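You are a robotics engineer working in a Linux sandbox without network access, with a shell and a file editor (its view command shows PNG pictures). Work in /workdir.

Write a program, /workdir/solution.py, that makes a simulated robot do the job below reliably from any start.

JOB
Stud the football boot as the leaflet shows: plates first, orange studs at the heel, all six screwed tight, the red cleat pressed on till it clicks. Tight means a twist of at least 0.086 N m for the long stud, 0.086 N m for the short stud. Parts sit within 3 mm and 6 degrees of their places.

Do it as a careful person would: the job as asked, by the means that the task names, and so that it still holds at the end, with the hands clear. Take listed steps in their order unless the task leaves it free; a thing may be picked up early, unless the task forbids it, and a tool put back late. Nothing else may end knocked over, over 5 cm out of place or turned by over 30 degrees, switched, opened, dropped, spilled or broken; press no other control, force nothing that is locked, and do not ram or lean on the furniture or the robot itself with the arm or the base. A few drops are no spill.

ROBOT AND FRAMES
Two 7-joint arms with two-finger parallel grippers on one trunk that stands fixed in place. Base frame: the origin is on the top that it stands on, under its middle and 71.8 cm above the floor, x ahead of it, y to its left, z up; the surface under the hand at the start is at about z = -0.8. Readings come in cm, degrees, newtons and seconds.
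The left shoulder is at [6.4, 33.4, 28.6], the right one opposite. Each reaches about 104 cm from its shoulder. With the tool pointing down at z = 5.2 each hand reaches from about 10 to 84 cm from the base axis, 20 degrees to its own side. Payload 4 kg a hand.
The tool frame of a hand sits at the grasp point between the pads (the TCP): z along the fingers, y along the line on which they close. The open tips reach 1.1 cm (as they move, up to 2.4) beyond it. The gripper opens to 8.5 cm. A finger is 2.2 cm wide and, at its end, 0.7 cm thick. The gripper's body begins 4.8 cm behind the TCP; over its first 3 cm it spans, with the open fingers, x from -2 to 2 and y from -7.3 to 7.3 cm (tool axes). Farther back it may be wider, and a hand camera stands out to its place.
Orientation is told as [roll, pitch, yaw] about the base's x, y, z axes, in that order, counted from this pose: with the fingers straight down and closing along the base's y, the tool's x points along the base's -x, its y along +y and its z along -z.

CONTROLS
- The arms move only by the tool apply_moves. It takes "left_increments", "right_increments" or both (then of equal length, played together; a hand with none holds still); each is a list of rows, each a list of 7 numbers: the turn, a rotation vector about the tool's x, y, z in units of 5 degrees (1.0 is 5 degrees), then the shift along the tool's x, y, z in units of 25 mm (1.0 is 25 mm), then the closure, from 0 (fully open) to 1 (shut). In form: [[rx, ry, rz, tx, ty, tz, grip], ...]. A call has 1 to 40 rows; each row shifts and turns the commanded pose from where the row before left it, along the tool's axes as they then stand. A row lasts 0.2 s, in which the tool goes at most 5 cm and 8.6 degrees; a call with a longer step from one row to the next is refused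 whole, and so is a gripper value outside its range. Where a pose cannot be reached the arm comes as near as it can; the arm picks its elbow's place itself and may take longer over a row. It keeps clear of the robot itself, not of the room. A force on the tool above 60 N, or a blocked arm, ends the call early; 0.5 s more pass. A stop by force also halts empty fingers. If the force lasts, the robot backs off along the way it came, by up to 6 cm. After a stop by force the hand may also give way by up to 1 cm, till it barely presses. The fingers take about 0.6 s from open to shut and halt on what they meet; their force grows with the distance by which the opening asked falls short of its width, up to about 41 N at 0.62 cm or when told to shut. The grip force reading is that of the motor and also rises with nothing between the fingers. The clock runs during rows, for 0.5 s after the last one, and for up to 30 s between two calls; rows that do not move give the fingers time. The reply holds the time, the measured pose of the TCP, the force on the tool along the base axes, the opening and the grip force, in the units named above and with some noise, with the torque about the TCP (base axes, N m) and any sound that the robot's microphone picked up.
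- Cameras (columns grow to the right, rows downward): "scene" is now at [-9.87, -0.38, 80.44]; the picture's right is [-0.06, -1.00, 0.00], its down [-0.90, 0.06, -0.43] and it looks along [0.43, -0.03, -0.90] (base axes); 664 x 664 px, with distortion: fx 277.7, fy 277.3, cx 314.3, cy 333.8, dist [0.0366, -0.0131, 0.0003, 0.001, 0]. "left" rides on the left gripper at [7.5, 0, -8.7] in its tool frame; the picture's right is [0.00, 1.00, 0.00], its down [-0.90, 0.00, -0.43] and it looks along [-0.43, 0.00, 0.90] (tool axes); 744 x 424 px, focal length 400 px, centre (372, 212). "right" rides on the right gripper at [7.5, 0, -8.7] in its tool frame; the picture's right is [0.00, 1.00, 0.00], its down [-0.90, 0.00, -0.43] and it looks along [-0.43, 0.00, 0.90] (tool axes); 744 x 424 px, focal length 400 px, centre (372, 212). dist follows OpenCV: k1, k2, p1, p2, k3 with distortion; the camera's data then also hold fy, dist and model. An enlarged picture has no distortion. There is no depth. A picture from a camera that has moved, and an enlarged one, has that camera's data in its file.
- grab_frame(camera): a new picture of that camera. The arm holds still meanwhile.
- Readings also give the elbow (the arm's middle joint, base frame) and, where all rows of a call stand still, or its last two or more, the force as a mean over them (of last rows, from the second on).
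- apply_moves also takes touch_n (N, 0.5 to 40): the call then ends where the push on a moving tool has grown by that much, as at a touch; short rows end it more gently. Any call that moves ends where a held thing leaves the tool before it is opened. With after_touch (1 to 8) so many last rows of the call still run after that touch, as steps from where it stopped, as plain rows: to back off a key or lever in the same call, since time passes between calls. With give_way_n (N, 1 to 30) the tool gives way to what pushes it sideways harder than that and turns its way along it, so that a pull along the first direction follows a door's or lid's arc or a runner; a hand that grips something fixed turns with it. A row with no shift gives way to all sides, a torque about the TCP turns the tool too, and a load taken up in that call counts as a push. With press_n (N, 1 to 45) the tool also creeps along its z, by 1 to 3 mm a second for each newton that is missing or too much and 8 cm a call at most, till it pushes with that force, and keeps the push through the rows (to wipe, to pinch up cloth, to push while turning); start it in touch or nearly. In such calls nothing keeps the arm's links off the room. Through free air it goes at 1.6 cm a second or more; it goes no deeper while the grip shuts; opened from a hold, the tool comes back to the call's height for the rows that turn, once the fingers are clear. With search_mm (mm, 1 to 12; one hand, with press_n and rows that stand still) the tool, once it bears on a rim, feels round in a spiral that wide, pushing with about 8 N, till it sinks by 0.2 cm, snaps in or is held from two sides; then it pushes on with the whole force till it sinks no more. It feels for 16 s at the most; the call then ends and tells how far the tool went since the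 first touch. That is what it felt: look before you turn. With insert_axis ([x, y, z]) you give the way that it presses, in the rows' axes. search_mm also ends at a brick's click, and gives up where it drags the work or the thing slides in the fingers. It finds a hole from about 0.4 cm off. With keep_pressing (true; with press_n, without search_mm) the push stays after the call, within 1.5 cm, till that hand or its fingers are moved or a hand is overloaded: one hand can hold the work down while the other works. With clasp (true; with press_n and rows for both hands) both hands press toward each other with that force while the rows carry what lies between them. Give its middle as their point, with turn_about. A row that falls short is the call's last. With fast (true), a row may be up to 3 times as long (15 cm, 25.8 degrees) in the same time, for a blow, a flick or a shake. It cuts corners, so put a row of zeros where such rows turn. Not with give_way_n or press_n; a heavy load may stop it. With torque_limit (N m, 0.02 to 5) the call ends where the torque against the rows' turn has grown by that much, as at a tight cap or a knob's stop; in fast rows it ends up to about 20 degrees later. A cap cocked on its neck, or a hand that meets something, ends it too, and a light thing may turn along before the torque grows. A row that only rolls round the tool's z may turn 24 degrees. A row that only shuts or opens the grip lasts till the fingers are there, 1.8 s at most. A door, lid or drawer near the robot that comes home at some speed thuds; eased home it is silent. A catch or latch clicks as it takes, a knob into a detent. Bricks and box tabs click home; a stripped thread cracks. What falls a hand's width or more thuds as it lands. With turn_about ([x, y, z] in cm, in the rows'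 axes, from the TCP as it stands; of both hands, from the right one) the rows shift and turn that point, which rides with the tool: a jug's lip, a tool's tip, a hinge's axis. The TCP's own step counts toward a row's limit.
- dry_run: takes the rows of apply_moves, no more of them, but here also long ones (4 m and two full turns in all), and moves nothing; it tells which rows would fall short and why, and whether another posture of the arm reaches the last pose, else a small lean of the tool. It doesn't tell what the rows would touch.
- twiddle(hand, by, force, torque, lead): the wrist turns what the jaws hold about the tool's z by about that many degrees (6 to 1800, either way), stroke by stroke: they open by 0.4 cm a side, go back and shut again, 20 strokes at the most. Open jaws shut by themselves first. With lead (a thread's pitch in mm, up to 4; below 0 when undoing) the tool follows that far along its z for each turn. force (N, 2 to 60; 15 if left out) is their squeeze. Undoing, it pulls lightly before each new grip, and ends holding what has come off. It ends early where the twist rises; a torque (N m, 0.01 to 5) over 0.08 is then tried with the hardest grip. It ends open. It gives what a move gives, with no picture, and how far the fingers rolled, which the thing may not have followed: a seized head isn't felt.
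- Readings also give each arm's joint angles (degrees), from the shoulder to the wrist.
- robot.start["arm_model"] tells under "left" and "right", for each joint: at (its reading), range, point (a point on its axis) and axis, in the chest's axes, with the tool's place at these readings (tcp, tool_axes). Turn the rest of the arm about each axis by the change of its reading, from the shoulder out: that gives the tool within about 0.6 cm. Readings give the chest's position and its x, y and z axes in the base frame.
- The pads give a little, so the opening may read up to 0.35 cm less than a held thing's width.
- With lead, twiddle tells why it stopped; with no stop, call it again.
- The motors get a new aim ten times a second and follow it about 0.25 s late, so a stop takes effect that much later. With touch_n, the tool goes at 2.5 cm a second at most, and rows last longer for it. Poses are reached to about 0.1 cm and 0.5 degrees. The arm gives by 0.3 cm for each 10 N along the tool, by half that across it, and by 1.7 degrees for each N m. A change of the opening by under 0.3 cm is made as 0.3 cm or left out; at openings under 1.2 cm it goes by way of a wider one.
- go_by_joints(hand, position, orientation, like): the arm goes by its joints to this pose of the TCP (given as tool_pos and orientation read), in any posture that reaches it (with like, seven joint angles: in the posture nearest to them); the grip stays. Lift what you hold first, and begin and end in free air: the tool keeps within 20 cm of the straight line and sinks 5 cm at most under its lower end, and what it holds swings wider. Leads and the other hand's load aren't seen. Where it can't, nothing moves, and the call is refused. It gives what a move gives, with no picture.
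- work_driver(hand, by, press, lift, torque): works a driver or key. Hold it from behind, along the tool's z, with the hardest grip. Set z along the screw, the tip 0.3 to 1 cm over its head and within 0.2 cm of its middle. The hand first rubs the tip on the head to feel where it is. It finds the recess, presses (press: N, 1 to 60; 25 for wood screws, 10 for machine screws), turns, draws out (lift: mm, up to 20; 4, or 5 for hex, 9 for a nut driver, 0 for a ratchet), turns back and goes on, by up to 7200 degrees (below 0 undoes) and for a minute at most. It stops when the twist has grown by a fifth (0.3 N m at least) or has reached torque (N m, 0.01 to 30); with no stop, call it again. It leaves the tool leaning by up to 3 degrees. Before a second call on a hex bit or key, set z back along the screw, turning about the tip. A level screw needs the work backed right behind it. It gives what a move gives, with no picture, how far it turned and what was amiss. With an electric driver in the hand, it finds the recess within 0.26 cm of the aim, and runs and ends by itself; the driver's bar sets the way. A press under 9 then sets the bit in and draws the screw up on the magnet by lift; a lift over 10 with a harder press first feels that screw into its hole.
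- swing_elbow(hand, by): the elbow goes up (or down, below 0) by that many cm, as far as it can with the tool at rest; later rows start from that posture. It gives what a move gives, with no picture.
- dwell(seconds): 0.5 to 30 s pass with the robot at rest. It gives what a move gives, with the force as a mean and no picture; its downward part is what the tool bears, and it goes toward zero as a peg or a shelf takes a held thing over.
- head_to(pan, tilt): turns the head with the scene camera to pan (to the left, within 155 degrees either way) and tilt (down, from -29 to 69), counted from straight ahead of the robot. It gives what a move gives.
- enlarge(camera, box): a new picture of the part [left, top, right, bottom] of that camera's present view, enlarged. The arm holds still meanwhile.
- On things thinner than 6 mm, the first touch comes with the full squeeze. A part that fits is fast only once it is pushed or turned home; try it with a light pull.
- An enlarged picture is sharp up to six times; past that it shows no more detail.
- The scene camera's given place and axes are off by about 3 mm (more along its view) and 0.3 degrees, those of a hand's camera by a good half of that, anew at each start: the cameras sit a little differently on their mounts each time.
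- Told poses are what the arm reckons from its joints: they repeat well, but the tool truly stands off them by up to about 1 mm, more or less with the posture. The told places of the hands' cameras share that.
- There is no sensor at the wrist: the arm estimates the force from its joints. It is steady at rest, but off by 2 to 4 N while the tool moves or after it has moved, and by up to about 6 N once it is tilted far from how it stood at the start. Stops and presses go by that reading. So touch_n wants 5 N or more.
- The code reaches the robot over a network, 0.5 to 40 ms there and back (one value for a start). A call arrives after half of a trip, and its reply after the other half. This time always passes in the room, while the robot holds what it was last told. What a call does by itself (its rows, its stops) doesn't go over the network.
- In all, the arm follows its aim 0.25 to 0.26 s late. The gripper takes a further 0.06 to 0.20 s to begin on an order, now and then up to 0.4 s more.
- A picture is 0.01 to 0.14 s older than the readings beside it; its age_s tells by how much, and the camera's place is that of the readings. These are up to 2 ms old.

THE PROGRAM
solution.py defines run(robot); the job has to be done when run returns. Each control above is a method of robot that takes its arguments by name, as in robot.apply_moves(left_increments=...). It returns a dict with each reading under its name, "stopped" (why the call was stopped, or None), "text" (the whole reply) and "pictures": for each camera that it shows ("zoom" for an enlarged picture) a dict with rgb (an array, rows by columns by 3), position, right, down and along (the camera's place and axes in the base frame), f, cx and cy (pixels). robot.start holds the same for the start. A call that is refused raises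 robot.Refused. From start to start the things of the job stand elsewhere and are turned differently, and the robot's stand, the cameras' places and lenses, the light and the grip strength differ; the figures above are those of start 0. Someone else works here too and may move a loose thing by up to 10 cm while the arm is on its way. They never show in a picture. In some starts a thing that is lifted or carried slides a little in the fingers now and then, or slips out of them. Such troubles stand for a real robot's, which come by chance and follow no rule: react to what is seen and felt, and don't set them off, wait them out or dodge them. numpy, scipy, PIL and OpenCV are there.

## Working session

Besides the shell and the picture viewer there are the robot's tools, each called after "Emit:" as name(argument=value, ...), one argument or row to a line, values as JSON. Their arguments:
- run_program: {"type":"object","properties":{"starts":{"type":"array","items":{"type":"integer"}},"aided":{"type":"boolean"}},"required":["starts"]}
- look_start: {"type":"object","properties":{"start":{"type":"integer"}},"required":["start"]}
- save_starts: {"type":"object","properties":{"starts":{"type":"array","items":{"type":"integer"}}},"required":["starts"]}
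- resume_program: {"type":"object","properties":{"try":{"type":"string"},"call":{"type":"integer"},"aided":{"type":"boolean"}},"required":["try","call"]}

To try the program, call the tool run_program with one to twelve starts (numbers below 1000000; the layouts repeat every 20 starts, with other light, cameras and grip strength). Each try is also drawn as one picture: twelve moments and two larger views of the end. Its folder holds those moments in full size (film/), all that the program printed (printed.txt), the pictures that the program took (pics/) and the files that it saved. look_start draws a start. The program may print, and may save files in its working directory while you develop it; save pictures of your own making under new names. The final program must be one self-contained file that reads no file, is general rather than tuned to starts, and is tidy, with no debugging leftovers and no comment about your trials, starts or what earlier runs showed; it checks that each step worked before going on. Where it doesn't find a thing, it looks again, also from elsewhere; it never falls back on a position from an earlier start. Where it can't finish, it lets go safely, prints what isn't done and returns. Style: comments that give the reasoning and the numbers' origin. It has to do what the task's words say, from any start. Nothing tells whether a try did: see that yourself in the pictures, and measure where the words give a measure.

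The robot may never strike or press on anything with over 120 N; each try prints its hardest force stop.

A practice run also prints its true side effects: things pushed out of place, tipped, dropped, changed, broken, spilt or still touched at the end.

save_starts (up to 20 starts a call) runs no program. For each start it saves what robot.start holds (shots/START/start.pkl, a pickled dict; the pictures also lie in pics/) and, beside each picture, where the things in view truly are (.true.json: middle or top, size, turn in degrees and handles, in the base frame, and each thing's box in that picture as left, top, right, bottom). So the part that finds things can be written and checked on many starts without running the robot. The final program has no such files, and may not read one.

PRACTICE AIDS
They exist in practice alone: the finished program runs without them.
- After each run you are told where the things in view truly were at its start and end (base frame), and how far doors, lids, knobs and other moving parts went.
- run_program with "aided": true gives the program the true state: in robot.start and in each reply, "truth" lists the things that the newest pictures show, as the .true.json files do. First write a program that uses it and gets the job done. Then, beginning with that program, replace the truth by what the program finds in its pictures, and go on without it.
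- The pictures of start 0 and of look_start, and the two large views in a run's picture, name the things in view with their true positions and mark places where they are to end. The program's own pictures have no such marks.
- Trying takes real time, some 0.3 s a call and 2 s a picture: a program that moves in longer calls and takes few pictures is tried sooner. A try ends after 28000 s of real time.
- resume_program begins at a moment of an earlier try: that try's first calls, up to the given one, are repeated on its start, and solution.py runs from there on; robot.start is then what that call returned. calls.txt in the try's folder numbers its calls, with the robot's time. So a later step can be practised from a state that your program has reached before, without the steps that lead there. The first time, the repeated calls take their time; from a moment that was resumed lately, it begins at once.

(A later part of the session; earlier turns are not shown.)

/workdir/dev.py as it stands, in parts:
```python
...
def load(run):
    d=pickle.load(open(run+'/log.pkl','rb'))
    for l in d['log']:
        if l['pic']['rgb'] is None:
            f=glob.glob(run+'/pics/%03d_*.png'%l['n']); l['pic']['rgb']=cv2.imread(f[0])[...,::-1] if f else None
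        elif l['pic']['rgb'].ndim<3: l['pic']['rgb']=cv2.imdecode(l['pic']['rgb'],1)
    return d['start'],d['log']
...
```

Emit:
run_program(
  starts=[0,3,1,5,11,14,18,19],
  aided=true,
)

```text
start 0: the program ran to its end; ended at 1237 s after 699 calls; force stops 0; side effects: none; picture: runs/019_start0/film.png
truly, at the start (base frame, cm): football boot middle [24.5, 0.4, 7.2], turned -93.0 degrees; black stud plate middle [27.9, 19.7, 1.7], turned -85.0 degrees; blue stud plate middle [32.1, 28.2, 1.7], turned -85.0 degrees; green stud plate middle [22.2, 27.3, 1.7], turned -85.0 degrees; long stud middle [31.8, -38.3, 0.2], turned -147.0 degrees; long stud middle [39.3, -16.7, 1.0], turned 30.0 degrees; short stud middle [29.4, -23.5, 0.7], turned 149.0 degrees; short stud middle [38.2, -29.5, 0.7], turned -85.0 degrees; short stud middle [25.2, -18.6, 0.7], turned -85.0 degrees; short stud middle [33.1, -22.3, 0.7], turned -43.0 degrees; centre cleat middle [38.9, -25.7, 0.8], turned 40.0 degrees; football boot leaflet middle [55.2, -23.8, 12.4], turned -85.0 degrees; sticker middle [37.0, 4.0, -0.8], turned -75.0 degrees
truly, at the end (base frame, cm): football boot middle [24.5, 0.3, 7.2], turned -93.0 degrees; black stud plate middle [28.0, 19.7, 1.7], turned -85.0 degrees; blue stud plate middle [24.4, -2.9, 14.7], turned -93.0 degrees; green stud plate middle [25.9, 22.7, 0.5], turned -87.0 degrees; long stud middle [31.8, -38.3, 0.2], turned -147.0 degrees; long stud middle [39.4, -16.8, 1.0], turned 32.0 degrees; short stud middle [25.9, -0.6, 1.7], turned -124.0 degrees; short stud middle [27.1, -3.1, 15.3], turned -128.0 degrees; short stud middle [25.3, -18.9, 0.7], turned -84.0 degrees; short stud middle [21.7, -2.8,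 15.3], turned -71.0 degrees; centre cleat middle [24.6, 1.5, 15.0], turned -36.0 degrees; lamp head middle [65.0, 46.0, 33.5], turned to 0.1 degrees (shut 0.0, open 30.0); lamp switch middle [69.8, 48.6, 40.8], turned to 60.0 degrees (shut 0.0, open 60.0); nail brush middle [36.1, 57.6, 0.9], turned -85.0 degrees; sponge middle [28.3, 56.6, 0.8]; wash bowl middle [54.5, 52.9, 3.6], turned -85.0 degrees
truly, parts that move: lamp head turns from 0 (shut) to 30 (open) degrees: 0.1 at the start, 0.1 to 0.1 on the way, 0.1 at the end; lamp switch turns from 0 (shut) to 60 (open) degrees: 60 at the start, 60 to 60 on the way, 60 at the end; right desk drawer slides from 0 (shut) to 260 (open) mm: 0 at the start, 0 to 0 on the way, 0 at the end; left desk drawer slides from 0 (shut) to 260 (open) mm: 0 at the start, 0 to 0 on the way, 0 at the end
Trouble: the green plate slipped out of the fingers
Trouble: the fingers met something beside the green plate
Trouble: the fingers cannot get at the green plate
Trouble: the fingers cannot get at the green plate
Trouble: the fingers cannot get at the black plate
Trouble: the fingers cannot get at the black plate
Trouble: the fingers cannot get at the black plate
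Trouble: the fingers cannot get at the black plate
Trouble: the fingers cannot get at the green plate
Trouble: the fingers cannot get at the green plate
Trouble: the fingers cannot get at the green plate
Trouble: the fingers cannot get at the green plate
Trouble: the fingers cannot get at the black plate
Trouble: the fingers cannot get at the black plate
Trouble: the fingers cannot get at the black plate
Trouble: the fingers cannot get at the black plate
Trouble: the second short stud on the blue plate is not in its place
Not done: the green plate (the fingers cannot get at the green plate).
Not done: the black plate (the fingers cannot get at the black plate).
Not done: the first long stud on the black plate (its plate is missing).
Not done: the second long stud on the black plate (its plate is missing).
Not done: the first short stud on the green plate (its plate is missing).
Not done: the second short stud on the green plate (its plate is missing).
clock 1236.8 real 1967 cpu 119

start 3: the program ran to its end; ended at 2812 s after 1439 calls; force stops 0; side effects: none; picture: runs/019_start3/film.png
truly, at the start (base frame, cm): football boot middle [20.4, 4.6, 7.5], turned -92.0 degrees; black stud plate middle [23.4, 22.9, 2.0], turned -88.0 degrees; blue stud plate middle [28.2, 31.0, 2.0], turned -88.0 degrees; green stud plate middle [18.2, 30.7, 2.0], turned -88.0 degrees; long stud middle [21.6, -30.5, 1.2], turned 52.0 degrees; long stud middle [30.6, -14.9, 1.2], turned -88.0 degrees; short stud middle [23.2, -25.3, 1.0], turned 136.0 degrees; short stud middle [30.3, -30.2, 1.0], turned -159.0 degrees; short stud middle [21.5, -14.7, 1.0], turned -14.0 degrees; short stud middle [26.1, -20.2, 1.0], turned -146.0 degrees; centre cleat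 middle [33.8, -20.5, 1.0], turned -77.0 degrees; football boot leaflet middle [47.4, -18.1, 12.7], turned -90.0 degrees; right insole middle [57.0, 18.6, 0.0], turned 8.0 degrees; left insole middle [56.5, 19.5, -0.4], turned 10.0 degrees; insole ball middle [66.0, 20.1, 0.0], turned to -0.0 degrees (shut -50.0, open 65.0); insole ball middle [65.5, 20.9, -0.4], turned to -0.0 degrees (shut -50.0, open 65.0)
truly, at the end (base frame, cm): football boot middle [30.2, -5.5, 7.9], turned -47.0 degrees; black stud plate middle [24.2, 1.2, 15.1], turned -47.0 degrees; blue stud plate middle [32.3, -7.6, 15.4], turned -47.0 degrees; green stud plate middle [36.2, -11.7, 15.6], turned -47.0 degrees; long stud middle [25.6, 2.6, 15.9], turned 102.0 degrees; long stud middle [22.8, 0.0, 16.0], turned -74.0 degrees; short stud middle [34.3, -5.6, 16.4], turned -22.0 degrees; short stud middle [33.5, 2.8, 0.2], turned 108.0 degrees; short stud middle [36.7, -10.3, 16.5], turned -112.0 degrees; short stud middle [30.4, -9.3, 16.1], turned -151.0 degrees; centre cleat middle [29.3, -4.3, 15.6], turned 176.0 degrees; lamp head middle [61.9, 47.0, 33.8], turned to 0.1 degrees (shut 0.0, open 30.0); lamp switch middle [67.0, 49.3, 41.1], turned to 60.0 degrees (shut 0.0, open 60.0); nail brush middle [34.8, 60.4, 1.1], turned -88.0 degrees; sponge middle [25.8, 59.5, 1.0]; wash bowl middle [51.8, 54.4, 3.9], turned -88.0 degrees
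truly, parts that move: insole ball turns from -50 (shut) to 65 (open) degrees: -0 at the start, -0 to -0 on the way, -0 at the end; insole ball turns from -50 (shut) to 65 (open) degrees: -0 at the start, -0 to -0 on the way, -0 at the end; lamp head turns from 0 (shut) to 30 (open) degrees: 0.1 at the start, 0.1 to 0.1 on the way, 0.1 at the end; insole ball turns from -50 (shut) to 65 (open) degrees: -0 at the start, -0 to -0 on the way, -0 at the end; lamp switch turns from 0 (shut) to 60 (open) degrees: 60 at the start, 60 to 60 on the way, 60 at the end; left desk drawer slides from 0 (shut) to 260 (open) mm: 0 at the start, 0 to 0 on the way, 0 at the end; right desk drawer slides from 0 (shut) to 260 (open) mm: 0 at the start, 0 to 0 on the way, 0 at the end
Trouble: the right hand was stopped on its way
Trouble: the short stud slipped out of the fingers
Trouble: the short stud did not go on
Trouble: the short stud did not go on
Trouble: the short stud did not go on
Trouble: the first short stud on the green plate is not in its place
Trouble: the first short stud on the green plate is not in its place
Trouble: the first short stud on the green plate is not in its place
Trouble: the first short stud on the green plate is not in its place
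Trouble: the second short stud on the green plate is not in its place
Trouble: the second short stud on the green plate is not in its place
Trouble: the second short stud on the green plate is not in its place
Trouble: the fingers cannot get at the short stud
Trouble: the fingers cannot get at the short stud
Trouble: the fingers cannot get at the short stud
Trouble: the short stud is no longer where it was
Trouble: the fingers cannot get at the short stud
Trouble: the short stud is no longer where it was
Trouble: the fingers cannot get at the short stud
Trouble: the fingers cannot get at the short stud
Trouble: the short stud is no longer where it was
Trouble: the short stud is no longer where it was
Trouble: the fingers cannot get at the short stud
Trouble: the fingers cannot get at the short stud
Trouble: the fingers cannot get at the short stud
Not done: the second short stud on the blue plate (the fingers cannot get at the short stud).
Not done: the first short stud on the green plate (the short stud is no longer where it was).
Not done: the second short stud on the green plate (the fingers cannot get at the short stud).
clock 2812.0 real 5300 cpu 286

start 1: the program ran to its end; ended at 2384 s after 1391 calls; force stops 0; side effects: none; picture: runs/019_start1/film.png
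truly, at the start (base frame, cm): football boot middle [23.5, 3.2, 7.6], turned -85.0 degrees; black stud plate middle [26.3, 21.7, 2.0], turned -88.0 degrees; blue stud plate middle [31.1, 29.9, 2.0], turned -88.0 degrees; green stud plate middle [21.1, 29.5, 2.0], turned -88.0 degrees; long stud middle [27.6, -34.8, 0.5], turned -16.0 degrees; long stud middle [34.1, -14.6, 1.3], turned -85.0 degrees; short stud middle [23.0, -18.9, 1.0], turned -18.0 degrees; short stud middle [38.5, -31.6, 0.3], turned 170.0 degrees; short stud middle [25.4, -13.6, 1.0], turned 153.0 degrees; short stud middle [28.6, -21.1, 1.0], turned -85.0 degrees; centre cleat middle [33.5, -23.3, 1.1], turned -170.0 degrees; football boot leaflet middle [51.6, -24.3, 12.7], turned -87.0 degrees; right insole middle [58.7, 20.3, 0.1], turned 11.0 degrees; left insole middle [58.1, 21.1, -0.3], turned 13.0 degrees; insole ball middle [67.5, 22.2, 0.1], turned to -0.0 degrees (shut -50.0, open 65.0); insole ball middle [67.0, 23.0, -0.3], turned to -0.0 degrees (shut -50.0, open 65.0)
truly, at the end (base frame, cm): football boot middle [23.6, -1.1, 7.6], turned -90.0 degrees; black stud plate middle [23.6, 7.7, 15.0], turned -90.0 degrees; blue stud plate middle [23.5, -4.3, 15.0], turned -90.0 degrees; green stud plate middle [23.6, -9.9, 15.0], turned -90.0 degrees; long stud middle [25.5, 7.7, 15.9], turned -33.0 degrees; long stud middle [21.6, 7.7, 15.9], turned -124.0 degrees; short stud middle [26.3, -4.3, 15.6], turned -44.0 degrees; short stud middle [25.7, -9.9, 15.6], turned -102.0 degrees; short stud middle [21.5, -9.9, 15.6], turned 147.0 degrees; short stud middle [20.9, -4.3, 15.6], turned -120.0 degrees; centre cleat middle [23.5, 0.1, 15.3], turned 162.0 degrees; lamp head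 middle [62.1, 48.9, 33.8], turned to 0.1 degrees (shut 0.0, open 30.0); lamp switch middle [67.0, 51.5, 41.2], turned to 60.0 degrees (shut 0.0, open 60.0); nail brush middle [33.3, 60.6, 1.2], turned -85.0 degrees; sponge middle [25.6, 59.7, 1.1]; wash bowl middle [51.6, 55.8, 3.9], turned -85.0 degrees
truly, parts that move: insole ball turns from -50 (shut) to 65 (open) degrees: -0 at the start, -0 to -0 on the way, -0 at the end; insole ball turns from -50 (shut) to 65 (open) degrees: -0 at the start, -0 to -0 on the way, -0 at the end; insole ball turns from -50 (shut) to 65 (open) degrees: -0 at the start, -0 to -0 on the way, -0 at the end; lamp head turns from 0 (shut) to 30 (open) degrees: 0.1 at the start, 0.1 to 0.1 on the way, 0.1 at the end; lamp switch turns from 0 (shut) to 60 (open) degrees: 60 at the start, 60 to 60 on the way, 60 at the end; right desk drawer slides from 0 (shut) to 260 (open) mm: 0 at the start, 0 to 0 on the way, 0 at the end; left desk drawer slides from 0 (shut) to 260 (open) mm: 0 at the start, 0 to 0 on the way, 0 at the end
clock 2384.0 real 4521 cpu 97

start 5: the program ran to its end; ended at 2921 s after 1796 calls; force stops 0; side effects: boot stud heel b on the floor; picture: runs/019_start5/film.png
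truly, at the start (base frame, cm): football boot middle [29.6, 4.4, 7.7], turned -100.0 degrees; black stud plate middle [33.7, 23.1, 2.1], turned -94.0 degrees; blue stud plate middle [39.3, 30.7, 2.1], turned -94.0 degrees; green stud plate middle [29.3, 31.5, 2.1], turned -94.0 degrees; long stud middle [28.2, -27.8, 1.4], turned 171.0 degrees; long stud middle [42.7, -19.4, 0.4], turned -93.0 degrees; short stud middle [22.7, -23.9, 1.1], turned -79.0 degrees; short stud middle [37.7, -28.8, 1.1], turned 119.0 degrees; short stud middle [24.9, -14.3, 1.1], turned -94.0 degrees; short stud middle [31.6, -26.1, 1.1], turned 93.0 degrees; centre cleat middle [40.1, -23.7, 1.2], turned -36.0 degrees; football boot leaflet middle [53.2, -21.9, 12.8], turned -94.0 degrees; sticker middle [40.2, 6.1, -0.4], turned -85.0 degrees; boot stud board middle [30.4, -20.8, 0.0], turned -94.0 degrees; stud plate board middle [34.0, 27.1, 0.6], turned -94.0 degrees; yellow toothbrush middle [57.9, 26.4, 0.3], turned 1.0 degrees
truly, at the end (base frame, cm): football boot middle [29.2, 3.1, 7.7], turned -101.0 degrees; black stud plate middle [30.9, 11.6, 15.1], turned -101.0 degrees; blue stud plate middle [28.5, -0.2, 15.1], turned -101.0 degrees; green stud plate middle [27.5, -5.7, 15.1], turned -101.0 degrees; long stud middle [29.0, 12.1, 16.0], turned 107.0 degrees; short stud middle [31.2, -0.6, 15.7], turned -153.0 degrees; short stud middle [29.5, -6.0, 15.7], turned -55.0 degrees; short stud middle [25.4, -5.2, 15.7], turned -145.0 degrees; short stud middle [25.9, 0.5, 15.7], turned 86.0 degrees; centre cleat middle [29.4, 4.2, 15.4], turned -135.0 degrees; sponge middle [39.9, 59.3, 1.2]; bar of soap middle [25.5, 59.1, 2.0], turned -92.0 degrees; nail brush middle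 [47.9, 59.2, 1.3], turned -94.0 degrees; soap dish middle [25.5, 59.1, 0.8], turned -92.0 degrees; right trainer middle [47.8, 42.5, 4.4], turned -33.0 degrees; black tin lid middle [24.8, 42.4, 1.3], turned -92.0 degrees
truly, parts that move: lamp head turns from 0 (shut) to 30 (open) degrees: 0.1 at the start, 0.1 to 0.1 on the way, 0.1 at the end; left desk drawer slides from 0 (shut) to 260 (open) mm: 0 at the start, 0 to 0 on the way, 0 at the end; right desk drawer slides from 0 (shut) to 260 (open) mm: 0 at the start, 0 to 0 on the way, 0 at the end; lamp switch turns from 0 (shut) to 60 (open) degrees: 60 at the start, 60 to 60 on the way, 60 at the end
Trouble: the right hand did not get to [ 34.3 -16.5   9. ]
Trouble: no loose long stud is to be seen
Trouble: no loose long stud is to be seen
Trouble: no loose long stud is to be seen
Trouble: no loose long stud is to be seen
Trouble: no loose long stud is to be seen
Trouble: no loose long stud is to be seen
Trouble: no loose long stud is to be seen
Not done: the second long stud on the black plate (no loose long stud is to be seen).
clock 2920.8 real 4914 cpu 105

start 11: the program ran to its end; ended at 3113 s after 1746 calls; force stops 0; side effects: none; picture: runs/019_start11/film.png
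truly, at the start (base frame, cm): football boot middle [26.0, 7.2, 8.0], turned -97.0 degrees; black stud plate middle [29.4, 26.5, 2.5], turned -91.0 degrees; blue stud plate middle [34.6, 34.4, 2.5], turned -91.0 degrees; green stud plate middle [24.6, 34.6, 2.5], turned -91.0 degrees; long stud middle [19.4, -30.8, 0.8], turned -74.0 degrees; long stud middle [39.9, -10.5, 0.8], turned -88.0 degrees; short stud middle [22.2, -17.3, 1.5], turned -91.0 degrees; short stud middle [36.5, -22.6, 1.5], turned -48.0 degrees; short stud middle [21.4, -13.8, 1.5], turned 16.0 degrees; short stud middle [28.4, -20.6, 1.5], turned 168.0 degrees; centre cleat middle [33.2, -16.3, 1.6], turned 87.0 degrees; football boot leaflet middle [51.3, -17.2, 13.2], turned -93.0 degrees; sticker middle [36.6, 9.8, 0.0], turned -82.0 degrees; yellow toothbrush middle [51.4, 30.1, 0.7], turned -6.0 degrees; right insole middle [62.7, 20.3, 0.6], turned 5.0 degrees; left insole middle [62.2, 21.3, 0.2], turned 7.0 degrees
truly, at the end (base frame, cm): football boot middle [25.3, 5.2, 8.0], turned -103.0 degrees; black stud plate middle [27.3, 13.7, 15.5], turned -103.0 degrees; blue stud plate middle [24.6, 2.0, 15.5], turned -103.0 degrees; green stud plate middle [23.4, -3.4, 15.5], turned -103.0 degrees; long stud middle [29.2, 13.4, 16.3], turned -157.0 degrees; long stud middle [-5.8, -22.2, 0.8], turned -44.0 degrees; short stud middle [27.2, 1.5, 16.1], turned -73.0 degrees; short stud middle [25.4, -3.8, 16.1], turned -19.0 degrees; short stud middle [21.3, -2.9, 16.1], turned -28.0 degrees; short stud middle [22.0, 2.7, 16.1], turned 115.0 degrees; centre cleat middle [25.6, 6.4, 15.8], turned 48.0 degrees; nail brush middle [41.8, 63.2, 1.7], turned -91.0 degrees; sponge middle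 [33.8, 62.9, 1.6]; lamp head middle [69.2, 48.4, 34.3], turned to 0.1 degrees (shut 0.0, open 30.0); bar of soap middle [21.6, 61.3, 2.4], turned -91.0 degrees; right trainer middle [42.5, 46.6, 4.7], turned -30.0 degrees
truly, parts that move: lamp head turns from 0 (shut) to 30 (open) degrees: 0.1 at the start, 0.1 to 0.1 on the way, 0.1 at the end; left desk drawer slides from 0 (shut) to 260 (open) mm: 0 at the start, 0 to 0 on the way, 0 at the end; right desk drawer slides from 0 (shut) to 260 (open) mm: 0 at the start, 0 to 0 on the way, 0 at the end; lamp switch turns from 0 (shut) to 60 (open) degrees: 60 at the start, 60 to 60 on the way, 60 at the end
Trouble: the right hand did not get to [ 34.6 -16.4  22. ]
Trouble: the right hand did not get to [ 34.8 -16.5   9. ]
Trouble: the right hand did not get to [ 34.7 -16.5  22. ]
Trouble: the right hand did not get to [ 34.8 -16.4  22. ]
Trouble: the right hand was stopped on its way
Trouble: no loose long stud is to be seen
Trouble: no loose long stud is to be seen
Trouble: no loose long stud is to be seen
Trouble: no loose long stud is to be seen
Not done: the first long stud on the black plate (no loose long stud is to be seen).
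clock 3112.5 real 5182 cpu 124

start 14: the program ran to its end; ended at 2351 s after 1390 calls; force stops 0; side effects: none; picture: runs/019_start14/film.png
truly, at the start (base frame, cm): football boot middle [28.2, 5.2, 7.8], turned -91.0 degrees; black stud plate middle [33.2, 23.8, 2.3], turned -88.0 degrees; blue stud plate middle [37.8, 32.0, 2.3], turned -88.0 degrees; green stud plate middle [27.8, 31.6, 2.3], turned -88.0 degrees; long stud middle [31.5, -33.2, 0.7], turned 134.0 degrees; long stud middle [37.3, -10.4, 1.5], turned 12.0 degrees; short stud middle [30.2, -20.4, 1.3], turned 120.0 degrees; short stud middle [38.8, -29.9, 0.8], turned -19.0 degrees; short stud middle [27.1, -11.6, 1.3], turned 28.0 degrees; short stud middle [33.8, -15.6, 1.3], turned -121.0 degrees; centre cleat middle [40.6, -25.6, 1.3], turned -117.0 degrees; sticker middle [39.3, 8.0, -0.3], turned -79.0 degrees; football boot leaflet middle [54.9, -15.1, 13.0], turned -90.0 degrees; stud plate board middle [33.0, 27.8, 0.7], turned -88.0 degrees; boot stud board middle [32.4, -19.7, 0.1], turned -88.0 degrees
truly, at the end (base frame, cm): football boot middle [26.9, 2.3, 7.8], turned -97.0 degrees; black stud plate middle [28.0, 10.9, 15.2], turned -97.0 degrees; blue stud plate middle [26.6, -1.0, 15.2], turned -97.0 degrees; green stud plate middle [26.0, -6.5, 15.2], turned -98.0 degrees; long stud middle [29.9, 10.8, 16.1], turned 114.0 degrees; long stud middle [26.0, 11.2, 16.1], turned 30.0 degrees; short stud middle [23.9, -0.6, 15.8], turned 76.0 degrees; short stud middle [28.0, -6.7, 15.8], turned 156.0 degrees; short stud middle [23.8, -6.2, 15.8], turned 176.0 degrees; short stud middle [29.2, -1.2, 15.8], turned -172.0 degrees; centre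 cleat middle [27.1, 3.5, 15.5], turned 165.0 degrees; nail brush middle [41.7, 61.6, 1.4], turned -88.0 degrees; sponge middle [33.7, 60.9, 1.3]; lamp head middle [69.8, 48.2, 34.1], turned to 0.1 degrees (shut 0.0, open 30.0); bar of soap middle [21.9, 60.0, 2.1], turned -96.0 degrees; soap dish middle [21.9, 60.0, 0.9], turned -96.0 degrees
truly, parts that move: lamp head turns from 0 (shut) to 30 (open) degrees: 0.1 at the start, 0.1 to 0.1 on the way, 0.1 at the end; left desk drawer slides from 0 (shut) to 260 (open) mm: 0 at the start, 0 to 0 on the way, 0 at the end; right desk drawer slides from 0 (shut) to 260 (open) mm: 0 at the start, 0 to 0 on the way, 0 at the end; lamp switch turns from 0 (shut) to 60 (open) degrees: 60 at the start, 60 to 60 on the way, 60 at the end
Trouble: the right hand was stopped on its way
clock 2350.6 real 4536 cpu 56

start 18: the program ran to its end; ended at 3535 s after 1827 calls; force stops 0; side effects: none; picture: runs/019_start18/film.png
truly, at the start (base frame, cm): football boot middle [26.3, 7.1, 7.6], turned -90.0 degrees; black stud plate middle [29.4, 25.6, 2.1], turned -92.0 degrees; blue stud plate middle [34.7, 33.4, 2.1], turned -92.0 degrees; green stud plate middle [24.7, 33.7, 2.1], turned -92.0 degrees; long stud middle [23.7, -27.5, 1.3], turned 2.0 degrees; long stud middle [34.2, -12.6, 1.3], turned -92.0 degrees; short stud middle [21.9, -21.7, 1.1], turned 174.0 degrees; short stud middle [37.3, -27.8, 1.1], turned -21.0 degrees; short stud middle [22.2, -12.2, 1.1], turned -92.0 degrees; short stud middle [27.9, -14.0, 1.1], turned 153.0 degrees; centre cleat middle [38.8, -19.2, 0.8], turned 169.0 degrees; football boot leaflet middle [50.8, -18.6, 12.8], turned -92.0 degrees; sticker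 middle [36.6, 8.8, -0.5], turned -82.0 degrees; right insole middle [62.7, 19.2, 0.1], turned 5.0 degrees; left insole middle [62.2, 20.1, -0.3], turned 6.0 degrees; stud plate board middle [29.6, 29.6, 0.5], turned -92.0 degrees
truly, at the end (base frame, cm): football boot middle [24.8, 7.1, 7.6], turned -90.0 degrees; black stud plate middle [24.7, 15.8, 15.0], turned -90.0 degrees; blue stud plate middle [24.8, 3.9, 15.0], turned -90.0 degrees; green stud plate middle [9.9, 0.7, 0.1], turned 82.0 degrees; long stud middle [26.8, 15.9, 15.9], turned -46.0 degrees; long stud middle [22.9, 15.9, 15.9], turned -132.0 degrees; short stud middle [27.5, 3.9, 15.6], turned 86.0 degrees; short stud middle [27.0, -1.7, 15.6], turned 157.0 degrees; short stud middle [12.4, 10.1, 0.3], turned -147.0 degrees; short stud middle [22.1, 3.9, 15.6], turned -132.0 degrees; centre cleat middle [24.8, 8.3, 15.3], turned -15.0 degrees; sponge middle [34.1, 61.9, 1.1]; nail brush middle [42.1, 62.2, 1.2], turned -92.0 degrees; lamp head middle [69.4, 47.2, 33.9], turned to 0.1 degrees (shut 0.0, open 30.0); bar of soap middle [21.3, 62.8, 1.9], turned -90.0 degrees; right trainer middle [42.7, 45.5, 4.3], turned -31.0 degrees
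truly, parts that move: lamp head turns from 0 (shut) to 30 (open) degrees: 0.1 at the start, 0.1 to 0.1 on the way, 0.1 at the end; left desk drawer slides from 0 (shut) to 260 (open) mm: 0 at the start, 0 to 0 on the way, 0 at the end; right desk drawer slides from 0 (shut) to 260 (open) mm: 0 at the start, 0 to 0 on the way, 0 at the end; lamp switch turns from 0 (shut) to 60 (open) degrees: 60 at the start, 60 to 60 on the way, 60 at the end
Trouble: the first long stud on the black plate stands 2.1 mm too high
Trouble: the second long stud on the black plate stands 2.1 mm too high
Trouble: the first short stud on the blue plate stands 2.1 mm too high
Trouble: the right hand was stopped on its way
Trouble: the first short stud on the blue plate stands 2.1 mm too high
Trouble: the second short stud on the blue plate stands 2.1 mm too high
Trouble: the first short stud on the green plate is not in its place
Trouble: the first short stud on the green plate is not in its place
Trouble: the fingers met something beside the short stud
Trouble: the fingers met something beside the short stud
Trouble: the fingers met something beside the short stud
Trouble: the fingers met something beside the short stud
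Trouble: the fingers met something beside the short stud
Trouble: the fingers met something beside the short stud
Trouble: the fingers met something beside the short stud
Trouble: the fingers met something beside the short stud
Trouble: the fingers met something beside the short stud
Trouble: the fingers met something beside the short stud
Trouble: the fingers met something beside the short stud
Trouble: the fingers met something beside the short stud
Trouble: the fingers met something beside the short stud
Trouble: the second short stud on the green plate stands 2.2 mm too high
Not done: the first short stud on the green plate (the fingers met something beside the short stud).
Not done: the second short stud on the green plate (the second short stud on the green plate stands 2.2 mm too high).
clock 3535.3 real 6145 cpu 433

start 19: the program ran to its end; ended at 2860 s after 1643 calls; force stops 0; side effects: none; picture: runs/019_start19/film.png
truly, at the start (base frame, cm): football boot middle [25.3, 5.9, 7.9], turned -88.0 degrees; black stud plate middle [29.1, 25.1, 2.4], turned -94.0 degrees; blue stud plate middle [34.6, 32.8, 2.4], turned -94.0 degrees; green stud plate middle [24.7, 33.4, 2.4], turned -94.0 degrees; long stud middle [21.2, -28.7, 0.7], turned 16.0 degrees; long stud middle [39.8, -10.5, 0.7], turned 99.0 degrees; short stud middle [22.8, -23.5, 1.4], turned 121.0 degrees; short stud middle [36.8, -30.0, 0.6], turned 66.0 degrees; short stud middle [26.6, -12.0, 1.4], turned -9.0 degrees; short stud middle [31.4, -22.1, 1.4], turned 51.0 degrees; centre cleat middle [41.0, -16.0, 0.8], turned -96.0 degrees; football boot leaflet middle [51.5, -17.5, 13.1], turned -90.0 degrees; sticker middle [36.4, 9.5, -0.1], turned -81.0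 degrees; boot stud board middle [28.7, -18.0, 0.3], turned -90.0 degrees; stud plate board middle [29.4, 29.1, 0.9], turned -94.0 degrees
truly, at the end (base frame, cm): football boot middle [24.4, 4.1, 7.9], turned -91.0 degrees; black stud plate middle [24.5, 12.8, 15.4], turned -91.0 degrees; blue stud plate middle [24.4, 0.8, 15.4], turned -91.0 degrees; green stud plate middle [24.4, -4.8, 15.4], turned -91.0 degrees; long stud middle [22.5, 12.9, 16.3], turned -115.0 degrees; long stud middle [26.4, 12.9, 16.3], turned -118.0 degrees; short stud middle [22.2, -4.7, 16.0], turned 80.0 degrees; short stud middle [26.4, -4.7, 16.0], turned -105.0 degrees; short stud middle [27.1, 0.9, 16.0], turned 7.0 degrees; short stud middle [21.7, 0.9, 16.0], turned -1.0 degrees; centre cleat middle [28.3, -7.5, 0.7], turned -101.0 degrees; lamp head middle [68.0, 48.9, 34.2], turned to 0.1 degrees (shut 0.0, open 30.0); nail brush middle [40.2, 63.0, 1.6], turned -90.0 degrees; sponge middle [31.9, 62.5, 1.5]; bar of soap middle [21.2, 61.7, 2.3], turned -96.0 degrees; lamp switch middle [73.1, 51.1, 41.5], turned to 60.0 degrees (shut 0.0, open 60.0)
truly, parts that move: lamp head turns from 0 (shut) to 30 (open) degrees: 0.1 at the start, 0.1 to 0.1 on the way, 0.1 at the end; lamp switch turns from 0 (shut) to 60 (open) degrees: 60 at the start, 60 to 60 on the way, 60 at the end; right desk drawer slides from 0 (shut) to 260 (open) mm: 0 at the start, 0 to 0 on the way, 0 at the end; left desk drawer slides from 0 (shut) to 260 (open) mm: 0 at the start, 0 to 0 on the way, 0 at the end
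Trouble: the right hand did not get to [ 35.  -16.9   9. ]
Trouble: the fingers cannot get at the red cleat
Trouble: the fingers cannot get at the red cleat
Trouble: the fingers cannot get at the red cleat
Trouble: the fingers cannot get at the red cleat
Trouble: the fingers cannot get at the red cleat
Trouble: the fingers cannot get at the red cleat
Trouble: the fingers cannot get at the red cleat
Trouble: the right hand did not get to [ 34.9 -14.   22. ]
Not done: the red cleat (the fingers cannot get at the red cleat).
clock 2859.6 real 4896 cpu 172
```

```bash
cd /workdir; grep -v " find " runs/019_start0/notes.txt | cut -c1-330 | head -70
```

```text
1 0s TEXT ['right hand out of reach, approached as far as the arm can: row 1']
21 52s pin [ 24.36 1.71 14.21 267.37] [-0.19 0.12 0. 1.79] [-0. 0. 0. 0.02] 0.69
24 56s pin [ 24.54 1.41 14.21 267. ] [ 0.18 -0.29 0. -0.37] [-0. 0.01 0. 0.02] 0.65
26 60s pin [ 24.73 1.65 14.21 266.83] [ 0.19 0.24 0. -0.16] [-0. 0.01 0. -0.04] 0.62
29 66s pin [ 24.5 1.44 14.21 267.2 ] [-0.24 -0.21 0. 0.37] [-0. 0. 0. 0.02] 0.8
29 66s cal right [ 24.58 1.63 14.21 267.1 -0.05 -0.22 0.12 -0.04 0.04 0.05] [0.77 0.8 0.73 0.84]
31 72s TEXT ['left hand out of reach, approached as far as the arm can: row 1']
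45 103s pin [ 24.45 1.7 14.05 267.06] [-0.49 0.32 0. 1.85] [0. 0. 0. 0.] 0.8
47 107s pin [ 24.49 1.43 14.05 266.9 ] [ 0.04 -0.27 -0. -0.16] [ 0. 0. -0. 0.01] 0.78
49 111s pin [ 24.78 1.57 14.05 266.91] [0.29 0.14 0. 0. ] [-0. 0. 0. 0.01] 0.84
52 116s pin [ 24.55 1.36 14.05 266.85] [-0.23 -0.21 -0. -0.06] [ 0.01 0. -0. -0.05] 0.8
52 116s cal left [ 24.6 1.61 14.05 266.92 -0.14 -0. 0.1 -0.25 -0.04 -0.02] [0.73 0.71 0.79 0.76]
52 116s head error [-0.64 0.35 0. ] [173.16 169.8 161.23] [([188.28, 185.74, 171.96], dtype=float32), ([219.79, 207.74, 188.24], dtype=float32)]
52 116s SITE green plate
52 116s STATE fit
56 122s loose [('black', 20.3, -6.6, -0.3), ('red c', 39.0, -25.8, 0.3), ('long ', 31.3, -38.0, -0.3), ('long ', 38.8, -16.6, 0.3), ('long ', 52.3, -56.7, -0.3), ('short', 37.7, -29.4, 0.3), ('short', 32.6, -22.1, 0.3), ('short', 24.7, -18.4, 0.3), ('short', 29.0, -23.3, 0.3), ('green', 22.1, 27.1, 1.5), ('blue ', 31.8, 27.9, 1.
60 132s green plate [22.21 27.21 1.64] 0.0 0.87 0.88
60 132s head shift [-0.05 0.07 0. ]
60 132s grasp left [22.58 27.24 3.76] [-0.34 -0.03 -0.94] [ 0.94 0.08 -0.34] 14.92 3.6 {'lean': -20, 'direct': True, 't': ([-0. , -0.37, 2.68]), 'worth': 17.0} ((1.388655678829726), (1.9423116093660795)) (([22.58, 27.24, 3.76]), ([-0.34, -0.03, -0.94]))
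64 138s near [22.21 27.22 1.65] [-0. 0.01 0.01] 0.69 0.93
70 147s closed [ 0.02 -0.01 -0. ] 2.6
73 151s TEXT ['heard: thud', 'stopped in row 4 (left hand): the held thing left the tool; the commanded pose is now the measured one']
74 155s TROUBLE the green plate slipped out of the fingers
75 156s set down [ 1.86 -35.53 19.94] 0.0
77 159s STATE fit
82 165s loose [('black', 20.3, -6.6, -0.3), ('red c', 39.0, -25.8, 0.3), ('long ', 31.3, -38.0, -0.3), ('long ', 38.8, -16.6, 0.3), ('short', 37.7, -29.4, 0.3), ('short', 32.6, -22.1, 0.3), ('short', 24.7, -18.4, 0.3), ('short', 29.0, -23.3, 0.3), ('green', 25.2, 22.2, 1.5), ('blue ', 31.8, 27.9, 1.5), ('black', 27.9, 19.7, 1.5)
87 176s green plate [25.86 22.69 0.4 ] 0.0 0.84 0.87
87 176s head shift [-0.09 0.09 -0. ]
87 176s grasp left [26.04 22.7 2.5 ] [-0.17 -0.01 -0.98] [ 0.98 0.05 -0.17] 15.1 3.6 {'lean': -10, 'direct': True, 't': ([-0. , -0.18, 2.65]), 'worth': 18.0} ((0.15097942128905767), (1.0545147167778404)) (([26.04, 22.7 , 2.5 ]), ([-0.17, -0.01, -0.98]))
91 182s near [25.85 22.7 0.41] [-0. 0.01 0.01] 0.73 0.93
99 191s TROUBLE the fingers met something beside the green plate
99 191s STATE fit
104 198s loose [('black', 20.3, -6.6, -0.3), ('red c', 39.0, -25.8, 0.3), ('long ', 31.3, -38.0, -0.3), ('long ', 38.8, -16.6, 0.3), ('short', 37.7, -29.4, 0.3), ('short', 32.6, -22.1, 0.3), ('short', 24.7, -18.5, 0.3), ('short', 29.0, -23.3, 0.3), ('green', 25.2, 22.2, 1.5), ('blue ', 31.8, 27.9, 1.5), ('black', 28.2, 19.7, 1.5
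109 209s green plate [25.89 22.68 0.4 ] 0.0 0.85 0.87
109 209s head shift [-0.08 0.07 0. ]
109 209s TROUBLE the fingers cannot get at the green plate
109 209s STATE fit
114 215s loose [('black', 20.3, -6.6, -0.3), ('red c', 39.0, -25.8, 0.3), ('long ', 31.3, -38.0, -0.3), ('long ', 38.8, -16.6, 0.3), ('long ', 52.1, -56.6, -0.3), ('short', 37.7, -29.4, 0.3), ('short', 32.6, -22.1, 0.3), ('short', 29.0, -23.3, 0.3), ('short', 24.7, -18.4, 0.3), ('green', 25.2, 22.2, 1.5), ('blue ', 31.8, 27.9, 1
118 224s green plate [25.89 22.66 0.39] 0.0 0.85 0.87
118 224s head shift [-0.08 0.06 0. ]
118 224s TROUBLE the fingers cannot get at the green plate
118 224s SITE blue plate
118 224s STATE fit
123 230s loose [('black', 20.3, -6.6, -0.3), ('red c', 39.0, -25.8, 0.3), ('long ', 31.3, -38.0, -0.3), ('long ', 38.8, -16.6, 0.3), ('long ', 52.2, -56.6, -0.3), ('short', 37.7, -29.4, 0.3), ('short', 32.6, -22.1, 0.3), ('short', 29.0, -23.3, 0.3), ('short', 24.7, -18.4, 0.3), ('green', 25.2, 22.2, 1.5), ('blue ', 31.8, 27.9, 1
127 240s blue plate [32.25 28.09 1.67] 0.0 0.82 0.93
127 240s head shift [ 0.21 0.14 -0. ]
127 240s grasp left [32.25 28.09 3.97] [-0. -0. -1.] [ 0.08 -1. 0. ] 18.16 1.8 {'lean': 0, 'direct': True, 't': ([0. , 0. , 2.85]), 'worth': 20.0} ((1.7167670165852444), (2.674961051384045)) (([32.25, 28.09, 3.97]), ([-0., -0., -1.]))
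131 249s near [32.24 28.1 1.68] [-0.01 0.01 0.01] 0.67 0.92
138 258s closed [ 0.01 -0.04 0.04] 0.8
142 265s in hand [-0.03 -0.03 0.05] [24.39 -2.67 18.47] 0.95 0.89 0.8 blue [24.4, -2.7, 18.6] y-93.0 t0
142 265s pin [ 24.6 1.62 14.05 266.98] [-0.01 -0.05 0. 0.32] [ 0. 0. 0. -0.] 0.93
143 266s settled [0.03 0. 1.51]
145 276s touch [ 0.08 -0.12 0.07] [-0.8 1.3 -0.4]
147 278s STATE is_on
151 284s pin [ 24.61 1.59 14.05 266.9 ] [ 0.01 -0.03 -0. -0.08] [ 0. -0. -0. -0.02] 0.9
151 284s is on [ 0.06 -0.01 -0. ] 0.83 0.93 blue [24.5, -2.8, 14.7] y-93.0 t0
151 284s SITE black plate
151 284s STATE fit
156 291s loose [('black', 20.3, -6.6, -0.3), ('red c', 39.0, -25.8, 0.3), ('long ', 31.3, -38.0, -0.3), ('long ', 38.8, -16.6, 0.3), ('long ', 52.2, -56.6, -0.3), ('short', 37.7, -29.4, 0.3), ('short', 32.6, -22.1, 0.3), ('short', 24.7, -18.4, 0.3), ('short', 29.0, -23.3, 0.3), ('green', 25.2, 22.2, 1.5), ('black', 28.2, 19.7, 1
160 301s black plate [28.04 19.68 1.67] 0.0 0.82 0.84
160 301s TROUBLE the fingers cannot get at the black plate
160 301s STATE fit
165 309s loose [('black', 20.3, -6.6, -0.3), ('red c', 39.0, -25.8, 0.3), ('long ', 31.3, -38.0, -0.3), ('long ', 38.8, -16.6, 0.3), ('short', 37.7, -29.4, 0.3), ('short', 32.6, -22.1, 0.3), ('short', 24.7, -18.4, 0.3), ('short', 29.0, -23.3, 0.3), ('green', 25.2, 22.2, 1.5), ('black', 28.2, 19.7, 1.5), ('short', 45.2, 23.2, -0.
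169 319s black plate [28.06 19.7 1.64] 0.0 0.83 0.84
169 319s TROUBLE the fingers cannot get at the black plate
169 319s STATE fit
174 326s loose [('black', 20.3, -6.9, -0.3), ('red c', 39.0, -25.8, 0.3), ('long ', 31.3, -38.0, -0.3), ('long ', 38.8, -16.6, 0.3), ('long ', 52.4, -56.7, -0.3), ('short', 37.7, -29.4, 0.3), ('short', 32.6, -22.1, 0.3), ('short', 29.0, -23.3, 0.3), ('short', 24.7, -18.4, 0.3), ('green', 25.2, 22.2, 1.5), ('black', 28.2, 19.7, 1
178 336s black plate [28.06 19.69 1.65] 0.0 0.86 0.84
178 336s TROUBLE the fingers cannot get at the black plate
178 336s STATE fit
```

```bash
cd /workdir && sed -n 62,100p runs/019_start0/trace.txt | cut -c1-300; ls runs/019_start0/pics | head -40; cat dev.py; cat mt.py
```

```text
62 136.0 apply l 5  [22.52,27.25,33.08] [-0.1,-20.0,-175.1] F [0.7,1.1,-1.3] g 3.56 0.1 q [22,-4,11,110,-4,94,-15] green [22.2,27.3,1.7] y-85.0 t0 
63 138.5 apply l 10  [22.55,27.26,7.76] [-0.1,-20.1,-175.0] F [-0.9,0.5,-1.1] g 3.56 0.0 q [20,25,12,137,-15,39,1] green [22.2,27.3,1.7] y-85.0 t0 
64 enlarge left pick green plate
65 140.0 apply l 4  [22.5,27.17,5.16] [-0.1,-20.1,-175.0] F [-1.0,0.6,-0.2] g 3.56 0.1 q [18,30,10,138,-18,33,4] green [22.2,27.3,1.7] y-85.0 t0 
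66 140.9 apply l 2  [22.62,27.31,5.17] [-0.1,-20.0,-175.1] F [-1.2,0.1,-0.4] g 3.56 0.1 q [18,30,10,138,-18,33,4] green [22.2,27.3,1.7] y-85.0 t0 
67 141.8 apply l 2  [22.6,27.2,5.17] [-0.1,-20.0,-175.1] F [-1.1,0.1,-0.6] g 3.56 0.1 q [18,30,10,138,-18,33,4] green [22.2,27.3,1.7] y-85.0 t0 
68 142.8 apply l 2  [22.6,27.21,5.17] [-0.1,-20.0,-175.1] F [-1.1,0.1,-0.6] g 3.56 0.1 q [18,30,10,138,-18,33,4] green [22.2,27.3,1.7] y-85.0 t0 
69 145.5 apply l 11 {'touch_n': 5} [22.59,27.24,3.76] [-0.1,-20.1,-175.1] F [-0.7,1.4,-2.0] g 3.56 0.1 q [17,33,9,139,-19,30,5] green [22.2,27.3,1.7] y-85.0 t0 
70 146.9 apply l 2  [22.6,27.24,3.77] [-0.1,-20.0,-175.1] F [-0.9,1.3,-1.7] g 2.6 41.3 q [17,33,9,139,-19,30,5] green [22.2,27.2,1.7] y-85.0 t0 
71 149.0 apply l 8 {'touch_n': 12} [22.64,27.23,5.29] [-0.1,-20.0,-175.1] F [-1.4,0.4,-3.2] g 2.6 40.8 q [18,30,10,138,-17,33,4] green [22.2,27.2,3.2] y-85.0 t0 
72 151.0 apply l 7  [22.65,27.31,20.66] [-0.1,-20.0,-175.1] F [-0.9,0.9,-1.7] g 2.6 40.7 q [23,5,14,126,-6,68,-10] green [22.2,27.3,18.6] y-85.0 t0 
73 152.1 apply l 13  [27.57,19.05,20.65] [-1.9,-18.7,-176.8] F [-1.0,0.1,-1.7] g 0.0 32.5 q [31,14,8,115,-9,70,-21] black [27.9,19.7,1.7] y-85.0 t0 ['heard: thud','stopped in row 4 (left hand): the held thing left the tool; the commanded pose is now the measured one']
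74 154.7 apply l 10  [24.42,-8.34,20.59] [-0.2,-19.8,176.7] F [-0.2,1.3,-2.3] g 0.0 33.2 q [54,33,-2,84,-15,76,-47] footb [24.5,0.4,7.2] y-93.0 t0 
75 155.8 apply l 3  [24.44,-8.29,23.7] [-0.1,-19.7,176.7] F [-0.6,-0.1,-1.2] g 0.0 33.0 q [54,31,-2,81,-15,81,-48] footb [24.5,0.4,7.2] y-93.0 t0 
76 157.2 apply l 2  [24.51,-8.27,23.63] [-0.1,-20.3,176.7] F [-0.6,-0.5,-1.2] g 4.12 0.0 q [54,32,-2,81,-15,81,-48] footb [24.5,0.4,7.2] y-93.0 t0 
77 158.7 apply l 5  [24.45,-8.27,26.67] [-0.1,-20.2,176.7] F [-0.3,-1.7,-2.0] g 4.12 0.1 q [54,30,-2,77,-15,86,-50] footb [24.5,0.4,7.2] y-93.0 t0 
78 160.2 apply l 5  [24.55,-8.32,38.06] [0.0,-20.1,176.7] F [0.0,-0.9,-2.6] g 4.12 0.1 q [54,28,-2,60,-15,104,-55] footb [24.5,0.4,7.2] y-93.0 t0 
79 165.4 apply l 23  [35.66,62.74,38.0] [0.0,-0.1,-135.0] F [-1.0,0.5,-1.4] g 4.12 0.1 q [-24,15,29,77,-7,90,8] lamp  [65.0,46.0,33.5] yNone tNone 
80 enlarge scene survey
81 enlarge scene survey
82 enlarge scene survey
83 172.0 apply l 17  [31.08,12.05,32.98] [-0.1,-0.2,120.0] F [-0.5,0.4,0.0] g 4.12 0.0 q [26,3,-15,99,1,78,19] footb [24.5,0.4,7.2] y-93.0 t0 
84 173.3 apply l 2  [31.09,12.06,32.97] [-0.1,-0.2,120.1] F [-0.5,0.5,0.0] g 8.48 0.0 q [26,3,-15,99,1,78,19] footb [24.5,0.4,7.2] y-93.0 t0 
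85 enlarge left measure green plate
86 176.3 apply l 12  [36.23,26.23,32.98] [0.1,-0.1,-159.8] F [0.1,1.1,-0.8] g 8.48 0.0 q [12,0,0,102,0,78,-32] blue  [32.1,28.2,1.7] y-85.0 t0 
87 enlarge left measure green plate
88 178.5 apply l 2  [36.22,26.22,32.98] [0.1,-0.1,-160.0] F [0.2,1.2,-0.8] g 3.6 0.1 q [12,0,0,102,0,78,-32] blue  [32.1,28.2,1.7] y-85.0 t0 
89 179.8 apply l 4  [26.03,22.72,33.0] [0.2,-9.8,-177.4] F [0.0,0.7,-1.4] g 3.6 0.1 q [16,-5,-4,108,-4,86,-23] black [27.9,19.7,1.7] y-85.0 t0 
90 182.4 apply l 10  [25.95,22.72,6.48] [0.0,-10.1,-177.3] F [0.0,0.0,-1.7] g 3.6 0.1 q [20,25,-2,137,-7,28,-18] green [25.8,22.7,0.5] y-87.0 t0 
91 enlarge left pick green plate
92 183.8 apply l 4  [25.95,22.71,4.0] [0.1,-10.1,-177.4] F [-0.6,1.3,2.9] g 3.6 0.0 q [19,30,-3,138,-8,21,-17] green [25.8,22.7,0.5] y-87.0 t0 
93 184.8 apply l 2  [25.98,22.71,3.99] [0.1,-10.1,-177.4] F [-1.3,1.0,4.1] g 3.6 0.6 q [19,30,-3,138,-8,21,-17] green [25.8,22.7,0.5] y-87.0 t0 
94 185.7 apply l 2  [25.99,22.71,3.98] [0.2,-10.1,-177.5] F [-1.9,1.1,6.8] g 3.64 0.5 q [19,30,-3,138,-8,21,-17] green [25.8,22.7,0.5] y-87.0 t0 
95 186.6 apply l 2  [25.99,22.71,3.98] [0.2,-10.1,-177.5] F [-1.7,1.1,6.8] g 3.64 0.5 q [19,30,-3,138,-8,21,-17] green [25.8,22.7,0.5] y-87.0 t0 
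96 187.6 apply l 2  [25.99,22.71,3.98] [0.2,-10.1,-177.5] F [-1.7,1.1,6.8] g 3.64 0.7 q [19,30,-3,138,-8,21,-17] green [25.8,22.7,0.5] y-87.0 t0 
97 188.5 apply l 2  [25.99,22.71,3.98] [0.2,-10.1,-177.5] F [-1.7,1.1,6.7] g 3.64 0.1 q [19,30,-3,138,-8,21,-17] green [25.9,22.7,0.5] y-87.0 t0 
98 189.7 apply l 11 {'touch_n': 5} [26.09,22.72,4.0] [0.5,-10.1,-177.6] F [-0.2,-0.2,1.8] g 3.6 0.6 q [18,30,-3,138,-8,21,-16] green [25.9,22.7,0.5] y-87.0 t0 ['touch']
99 191.1 apply l 35 {'touch_n': 5} [26.14,22.7,4.02] [0.0,-10.0,-177.5] F [0.0,-0.3,0.9] g 3.6 0.2 q [19,30,-3,138,-8,22,-17] green [25.9,22.7,0.5] y-87.0 t0 ['touch']
100 194.2 apply l 13  [26.23,22.77,37.99] [0.0,-10.0,-177.5] F [-0.6,1.8,-1.5] g 3.6 0.1 q [20,-5,-1,99,-4,96,-23] black [28.0,19.7,1.7] y-85.0 t0 
000_left.json
000_left.png
000_right.json
000_right.png
000_scene.json
000_scene.png
007_scene.json
007_scene.png
008_zoom.json
008_zoom.png
009_zoom.json
009_zoom.png
011_zoom.json
011_zoom.png
014_right.json
014_right.png
028_zoom.json
028_zoom.png
032_zoom.json
032_zoom.png
034_zoom.json
034_zoom.png
038_zoom.json
038_zoom.png
044_left.json
044_left.png
060_zoom.json
060_zoom.png
062_zoom.json
062_zoom.png
065_zoom.json
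065_zoom.png
068_zoom.json
068_zoom.png
071_zoom.json
071_zoom.png
072_zoom.json
072_zoom.png
073_zoom.json
073_zoom.png
import pickle,glob,sys,time
for f in sorted(glob.glob('/workdir/src/[a-w]_*.py')): exec(compile(open(f).read(),f,'exec'))
np.set_printoptions(precision=3,suppress=True,linewidth=200)
def overlay(view,shape,R,t,size=220,half=None,cam=None):
    Rc,eye=cam or (view.R,view.eye)
    Rl,tl=Rc.T@R,Rc.T@(t-eye)
    P=view.pixels(shape.points[shape.edges(-Rl.T@tl)]@Rl.T+tl)
    c=(P.min(0)+P.max(0))/2; h=half or (P.max(0)-P.min(0)).max()*0.7
    s=size/2/h
    M=np.array([[s,0,size/2-s*c[0]],[0,s,size/2-s*c[1]]])
    im=cv2.warpAffine(view.rgb,M,(size,size),flags=cv2.INTER_CUBIC)
    for p in P: cv2.circle(im,tuple(np.round(M@[*p,1]).astype(int).tolist()),0,(0,255,255),-1)
    return im
def sheet(ims,cols,name='pics/a.png'):
    ims=list(ims)+[ims[0]*0]*(-len(ims)%cols)
    cv2.imwrite(name,np.vstack([np.hstack(ims[i:i+cols]) for i in range(0,len(ims),cols)])[...,::-1])
def load(run):
    d=pickle.load(open(run+'/log.pkl','rb'))
    for l in d['log']:
        if l['pic']['rgb'] is None:
            f=glob.glob(run+'/pics/%03d_*.png'%l['n']); l['pic']['rgb']=cv2.imread(f[0])[...,::-1] if f else None
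        elif l['pic']['rgb'].ndim<3: l['pic']['rgb']=cv2.imdecode(l['pic']['rgb'],1)
    return d['start'],d['log']
def note(*a): print(*[round(float(x),3) if isinstance(x,(float,np.floating)) else str(x).replace('np.float64','') for x in a])
TAG=['']
import sys,cv2,numpy as np
# mt.py out cols scale files...
out,cols,sc=sys.argv[1],int(sys.argv[2]),float(sys.argv[3])
fs=sys.argv[4:]
ims=[cv2.imread(f) for f in fs]
ims=[cv2.resize(i,None,fx=sc,fy=sc,interpolation=cv2.INTER_AREA if sc<1 else cv2.INTER_CUBIC) for i in ims]
H=max(i.shape[0] for i in ims);W=max(i.shape[1] for i in ims)
rows=(len(ims)+cols-1)//cols
m=np.zeros((rows*H,cols*W,3),np.uint8)
for k,i in enumerate(ims):
    i=i.copy(); p=fs[k].split('/'); lab=(p[-3].split('_')[-1]+' ' if len(p)>2 else '')+p[-1][:-4]
    cv2.putText(i,lab,(3,12),0,0.4,(0,255,255),1)
    m[k//cols*H:k//cols*H+i.shape[0],k%cols*W:k%cols*W+i.shape[1]]=i
cv2.imwrite(out,m)
```

```bash
cd /workdir && cat > pv.py <<'EOF'
# pv.py run cols scale n1 n2 ... : montage of logged pictures
import sys,pickle,cv2,numpy as np
d=pickle.load(open('runs/'+sys.argv[1]+'/log.pkl','rb'))['log']; cols=int(sys.argv[2]); sc=float(sys.argv[3])
ims=[]
for n in sys.argv[4:]:
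    l=[l for l in d if l['n']==int(n)][0]; i=cv2.imdecode(l['pic']['rgb'],1)[...,::-1]
    i=cv2.resize(i,None,fx=sc,fy=sc,interpolation=cv2.INTER_AREA).copy(); cv2.putText(i,n+' '+l['tag'],(3,12),0,0.4,(0,255,255),1); ims.append(i)
H=max(i.shape[0] for i in ims);W=max(i.shape[1] for i in ims); m=np.zeros(((len(ims)+cols-1)//cols*H,cols*W,3),np.uint8)
for k,i in enumerate(ims): m[k//cols*H:k//cols*H+i.shape[0],k%cols*W:k%cols*W+i.shape[1]]=i
cv2.imwrite('pics/a.png',m); print(m.shape)
EOF
python pv.py 019_start0 2 0.7 60 85 87 91
```

```text
(594, 1042, 3)
```

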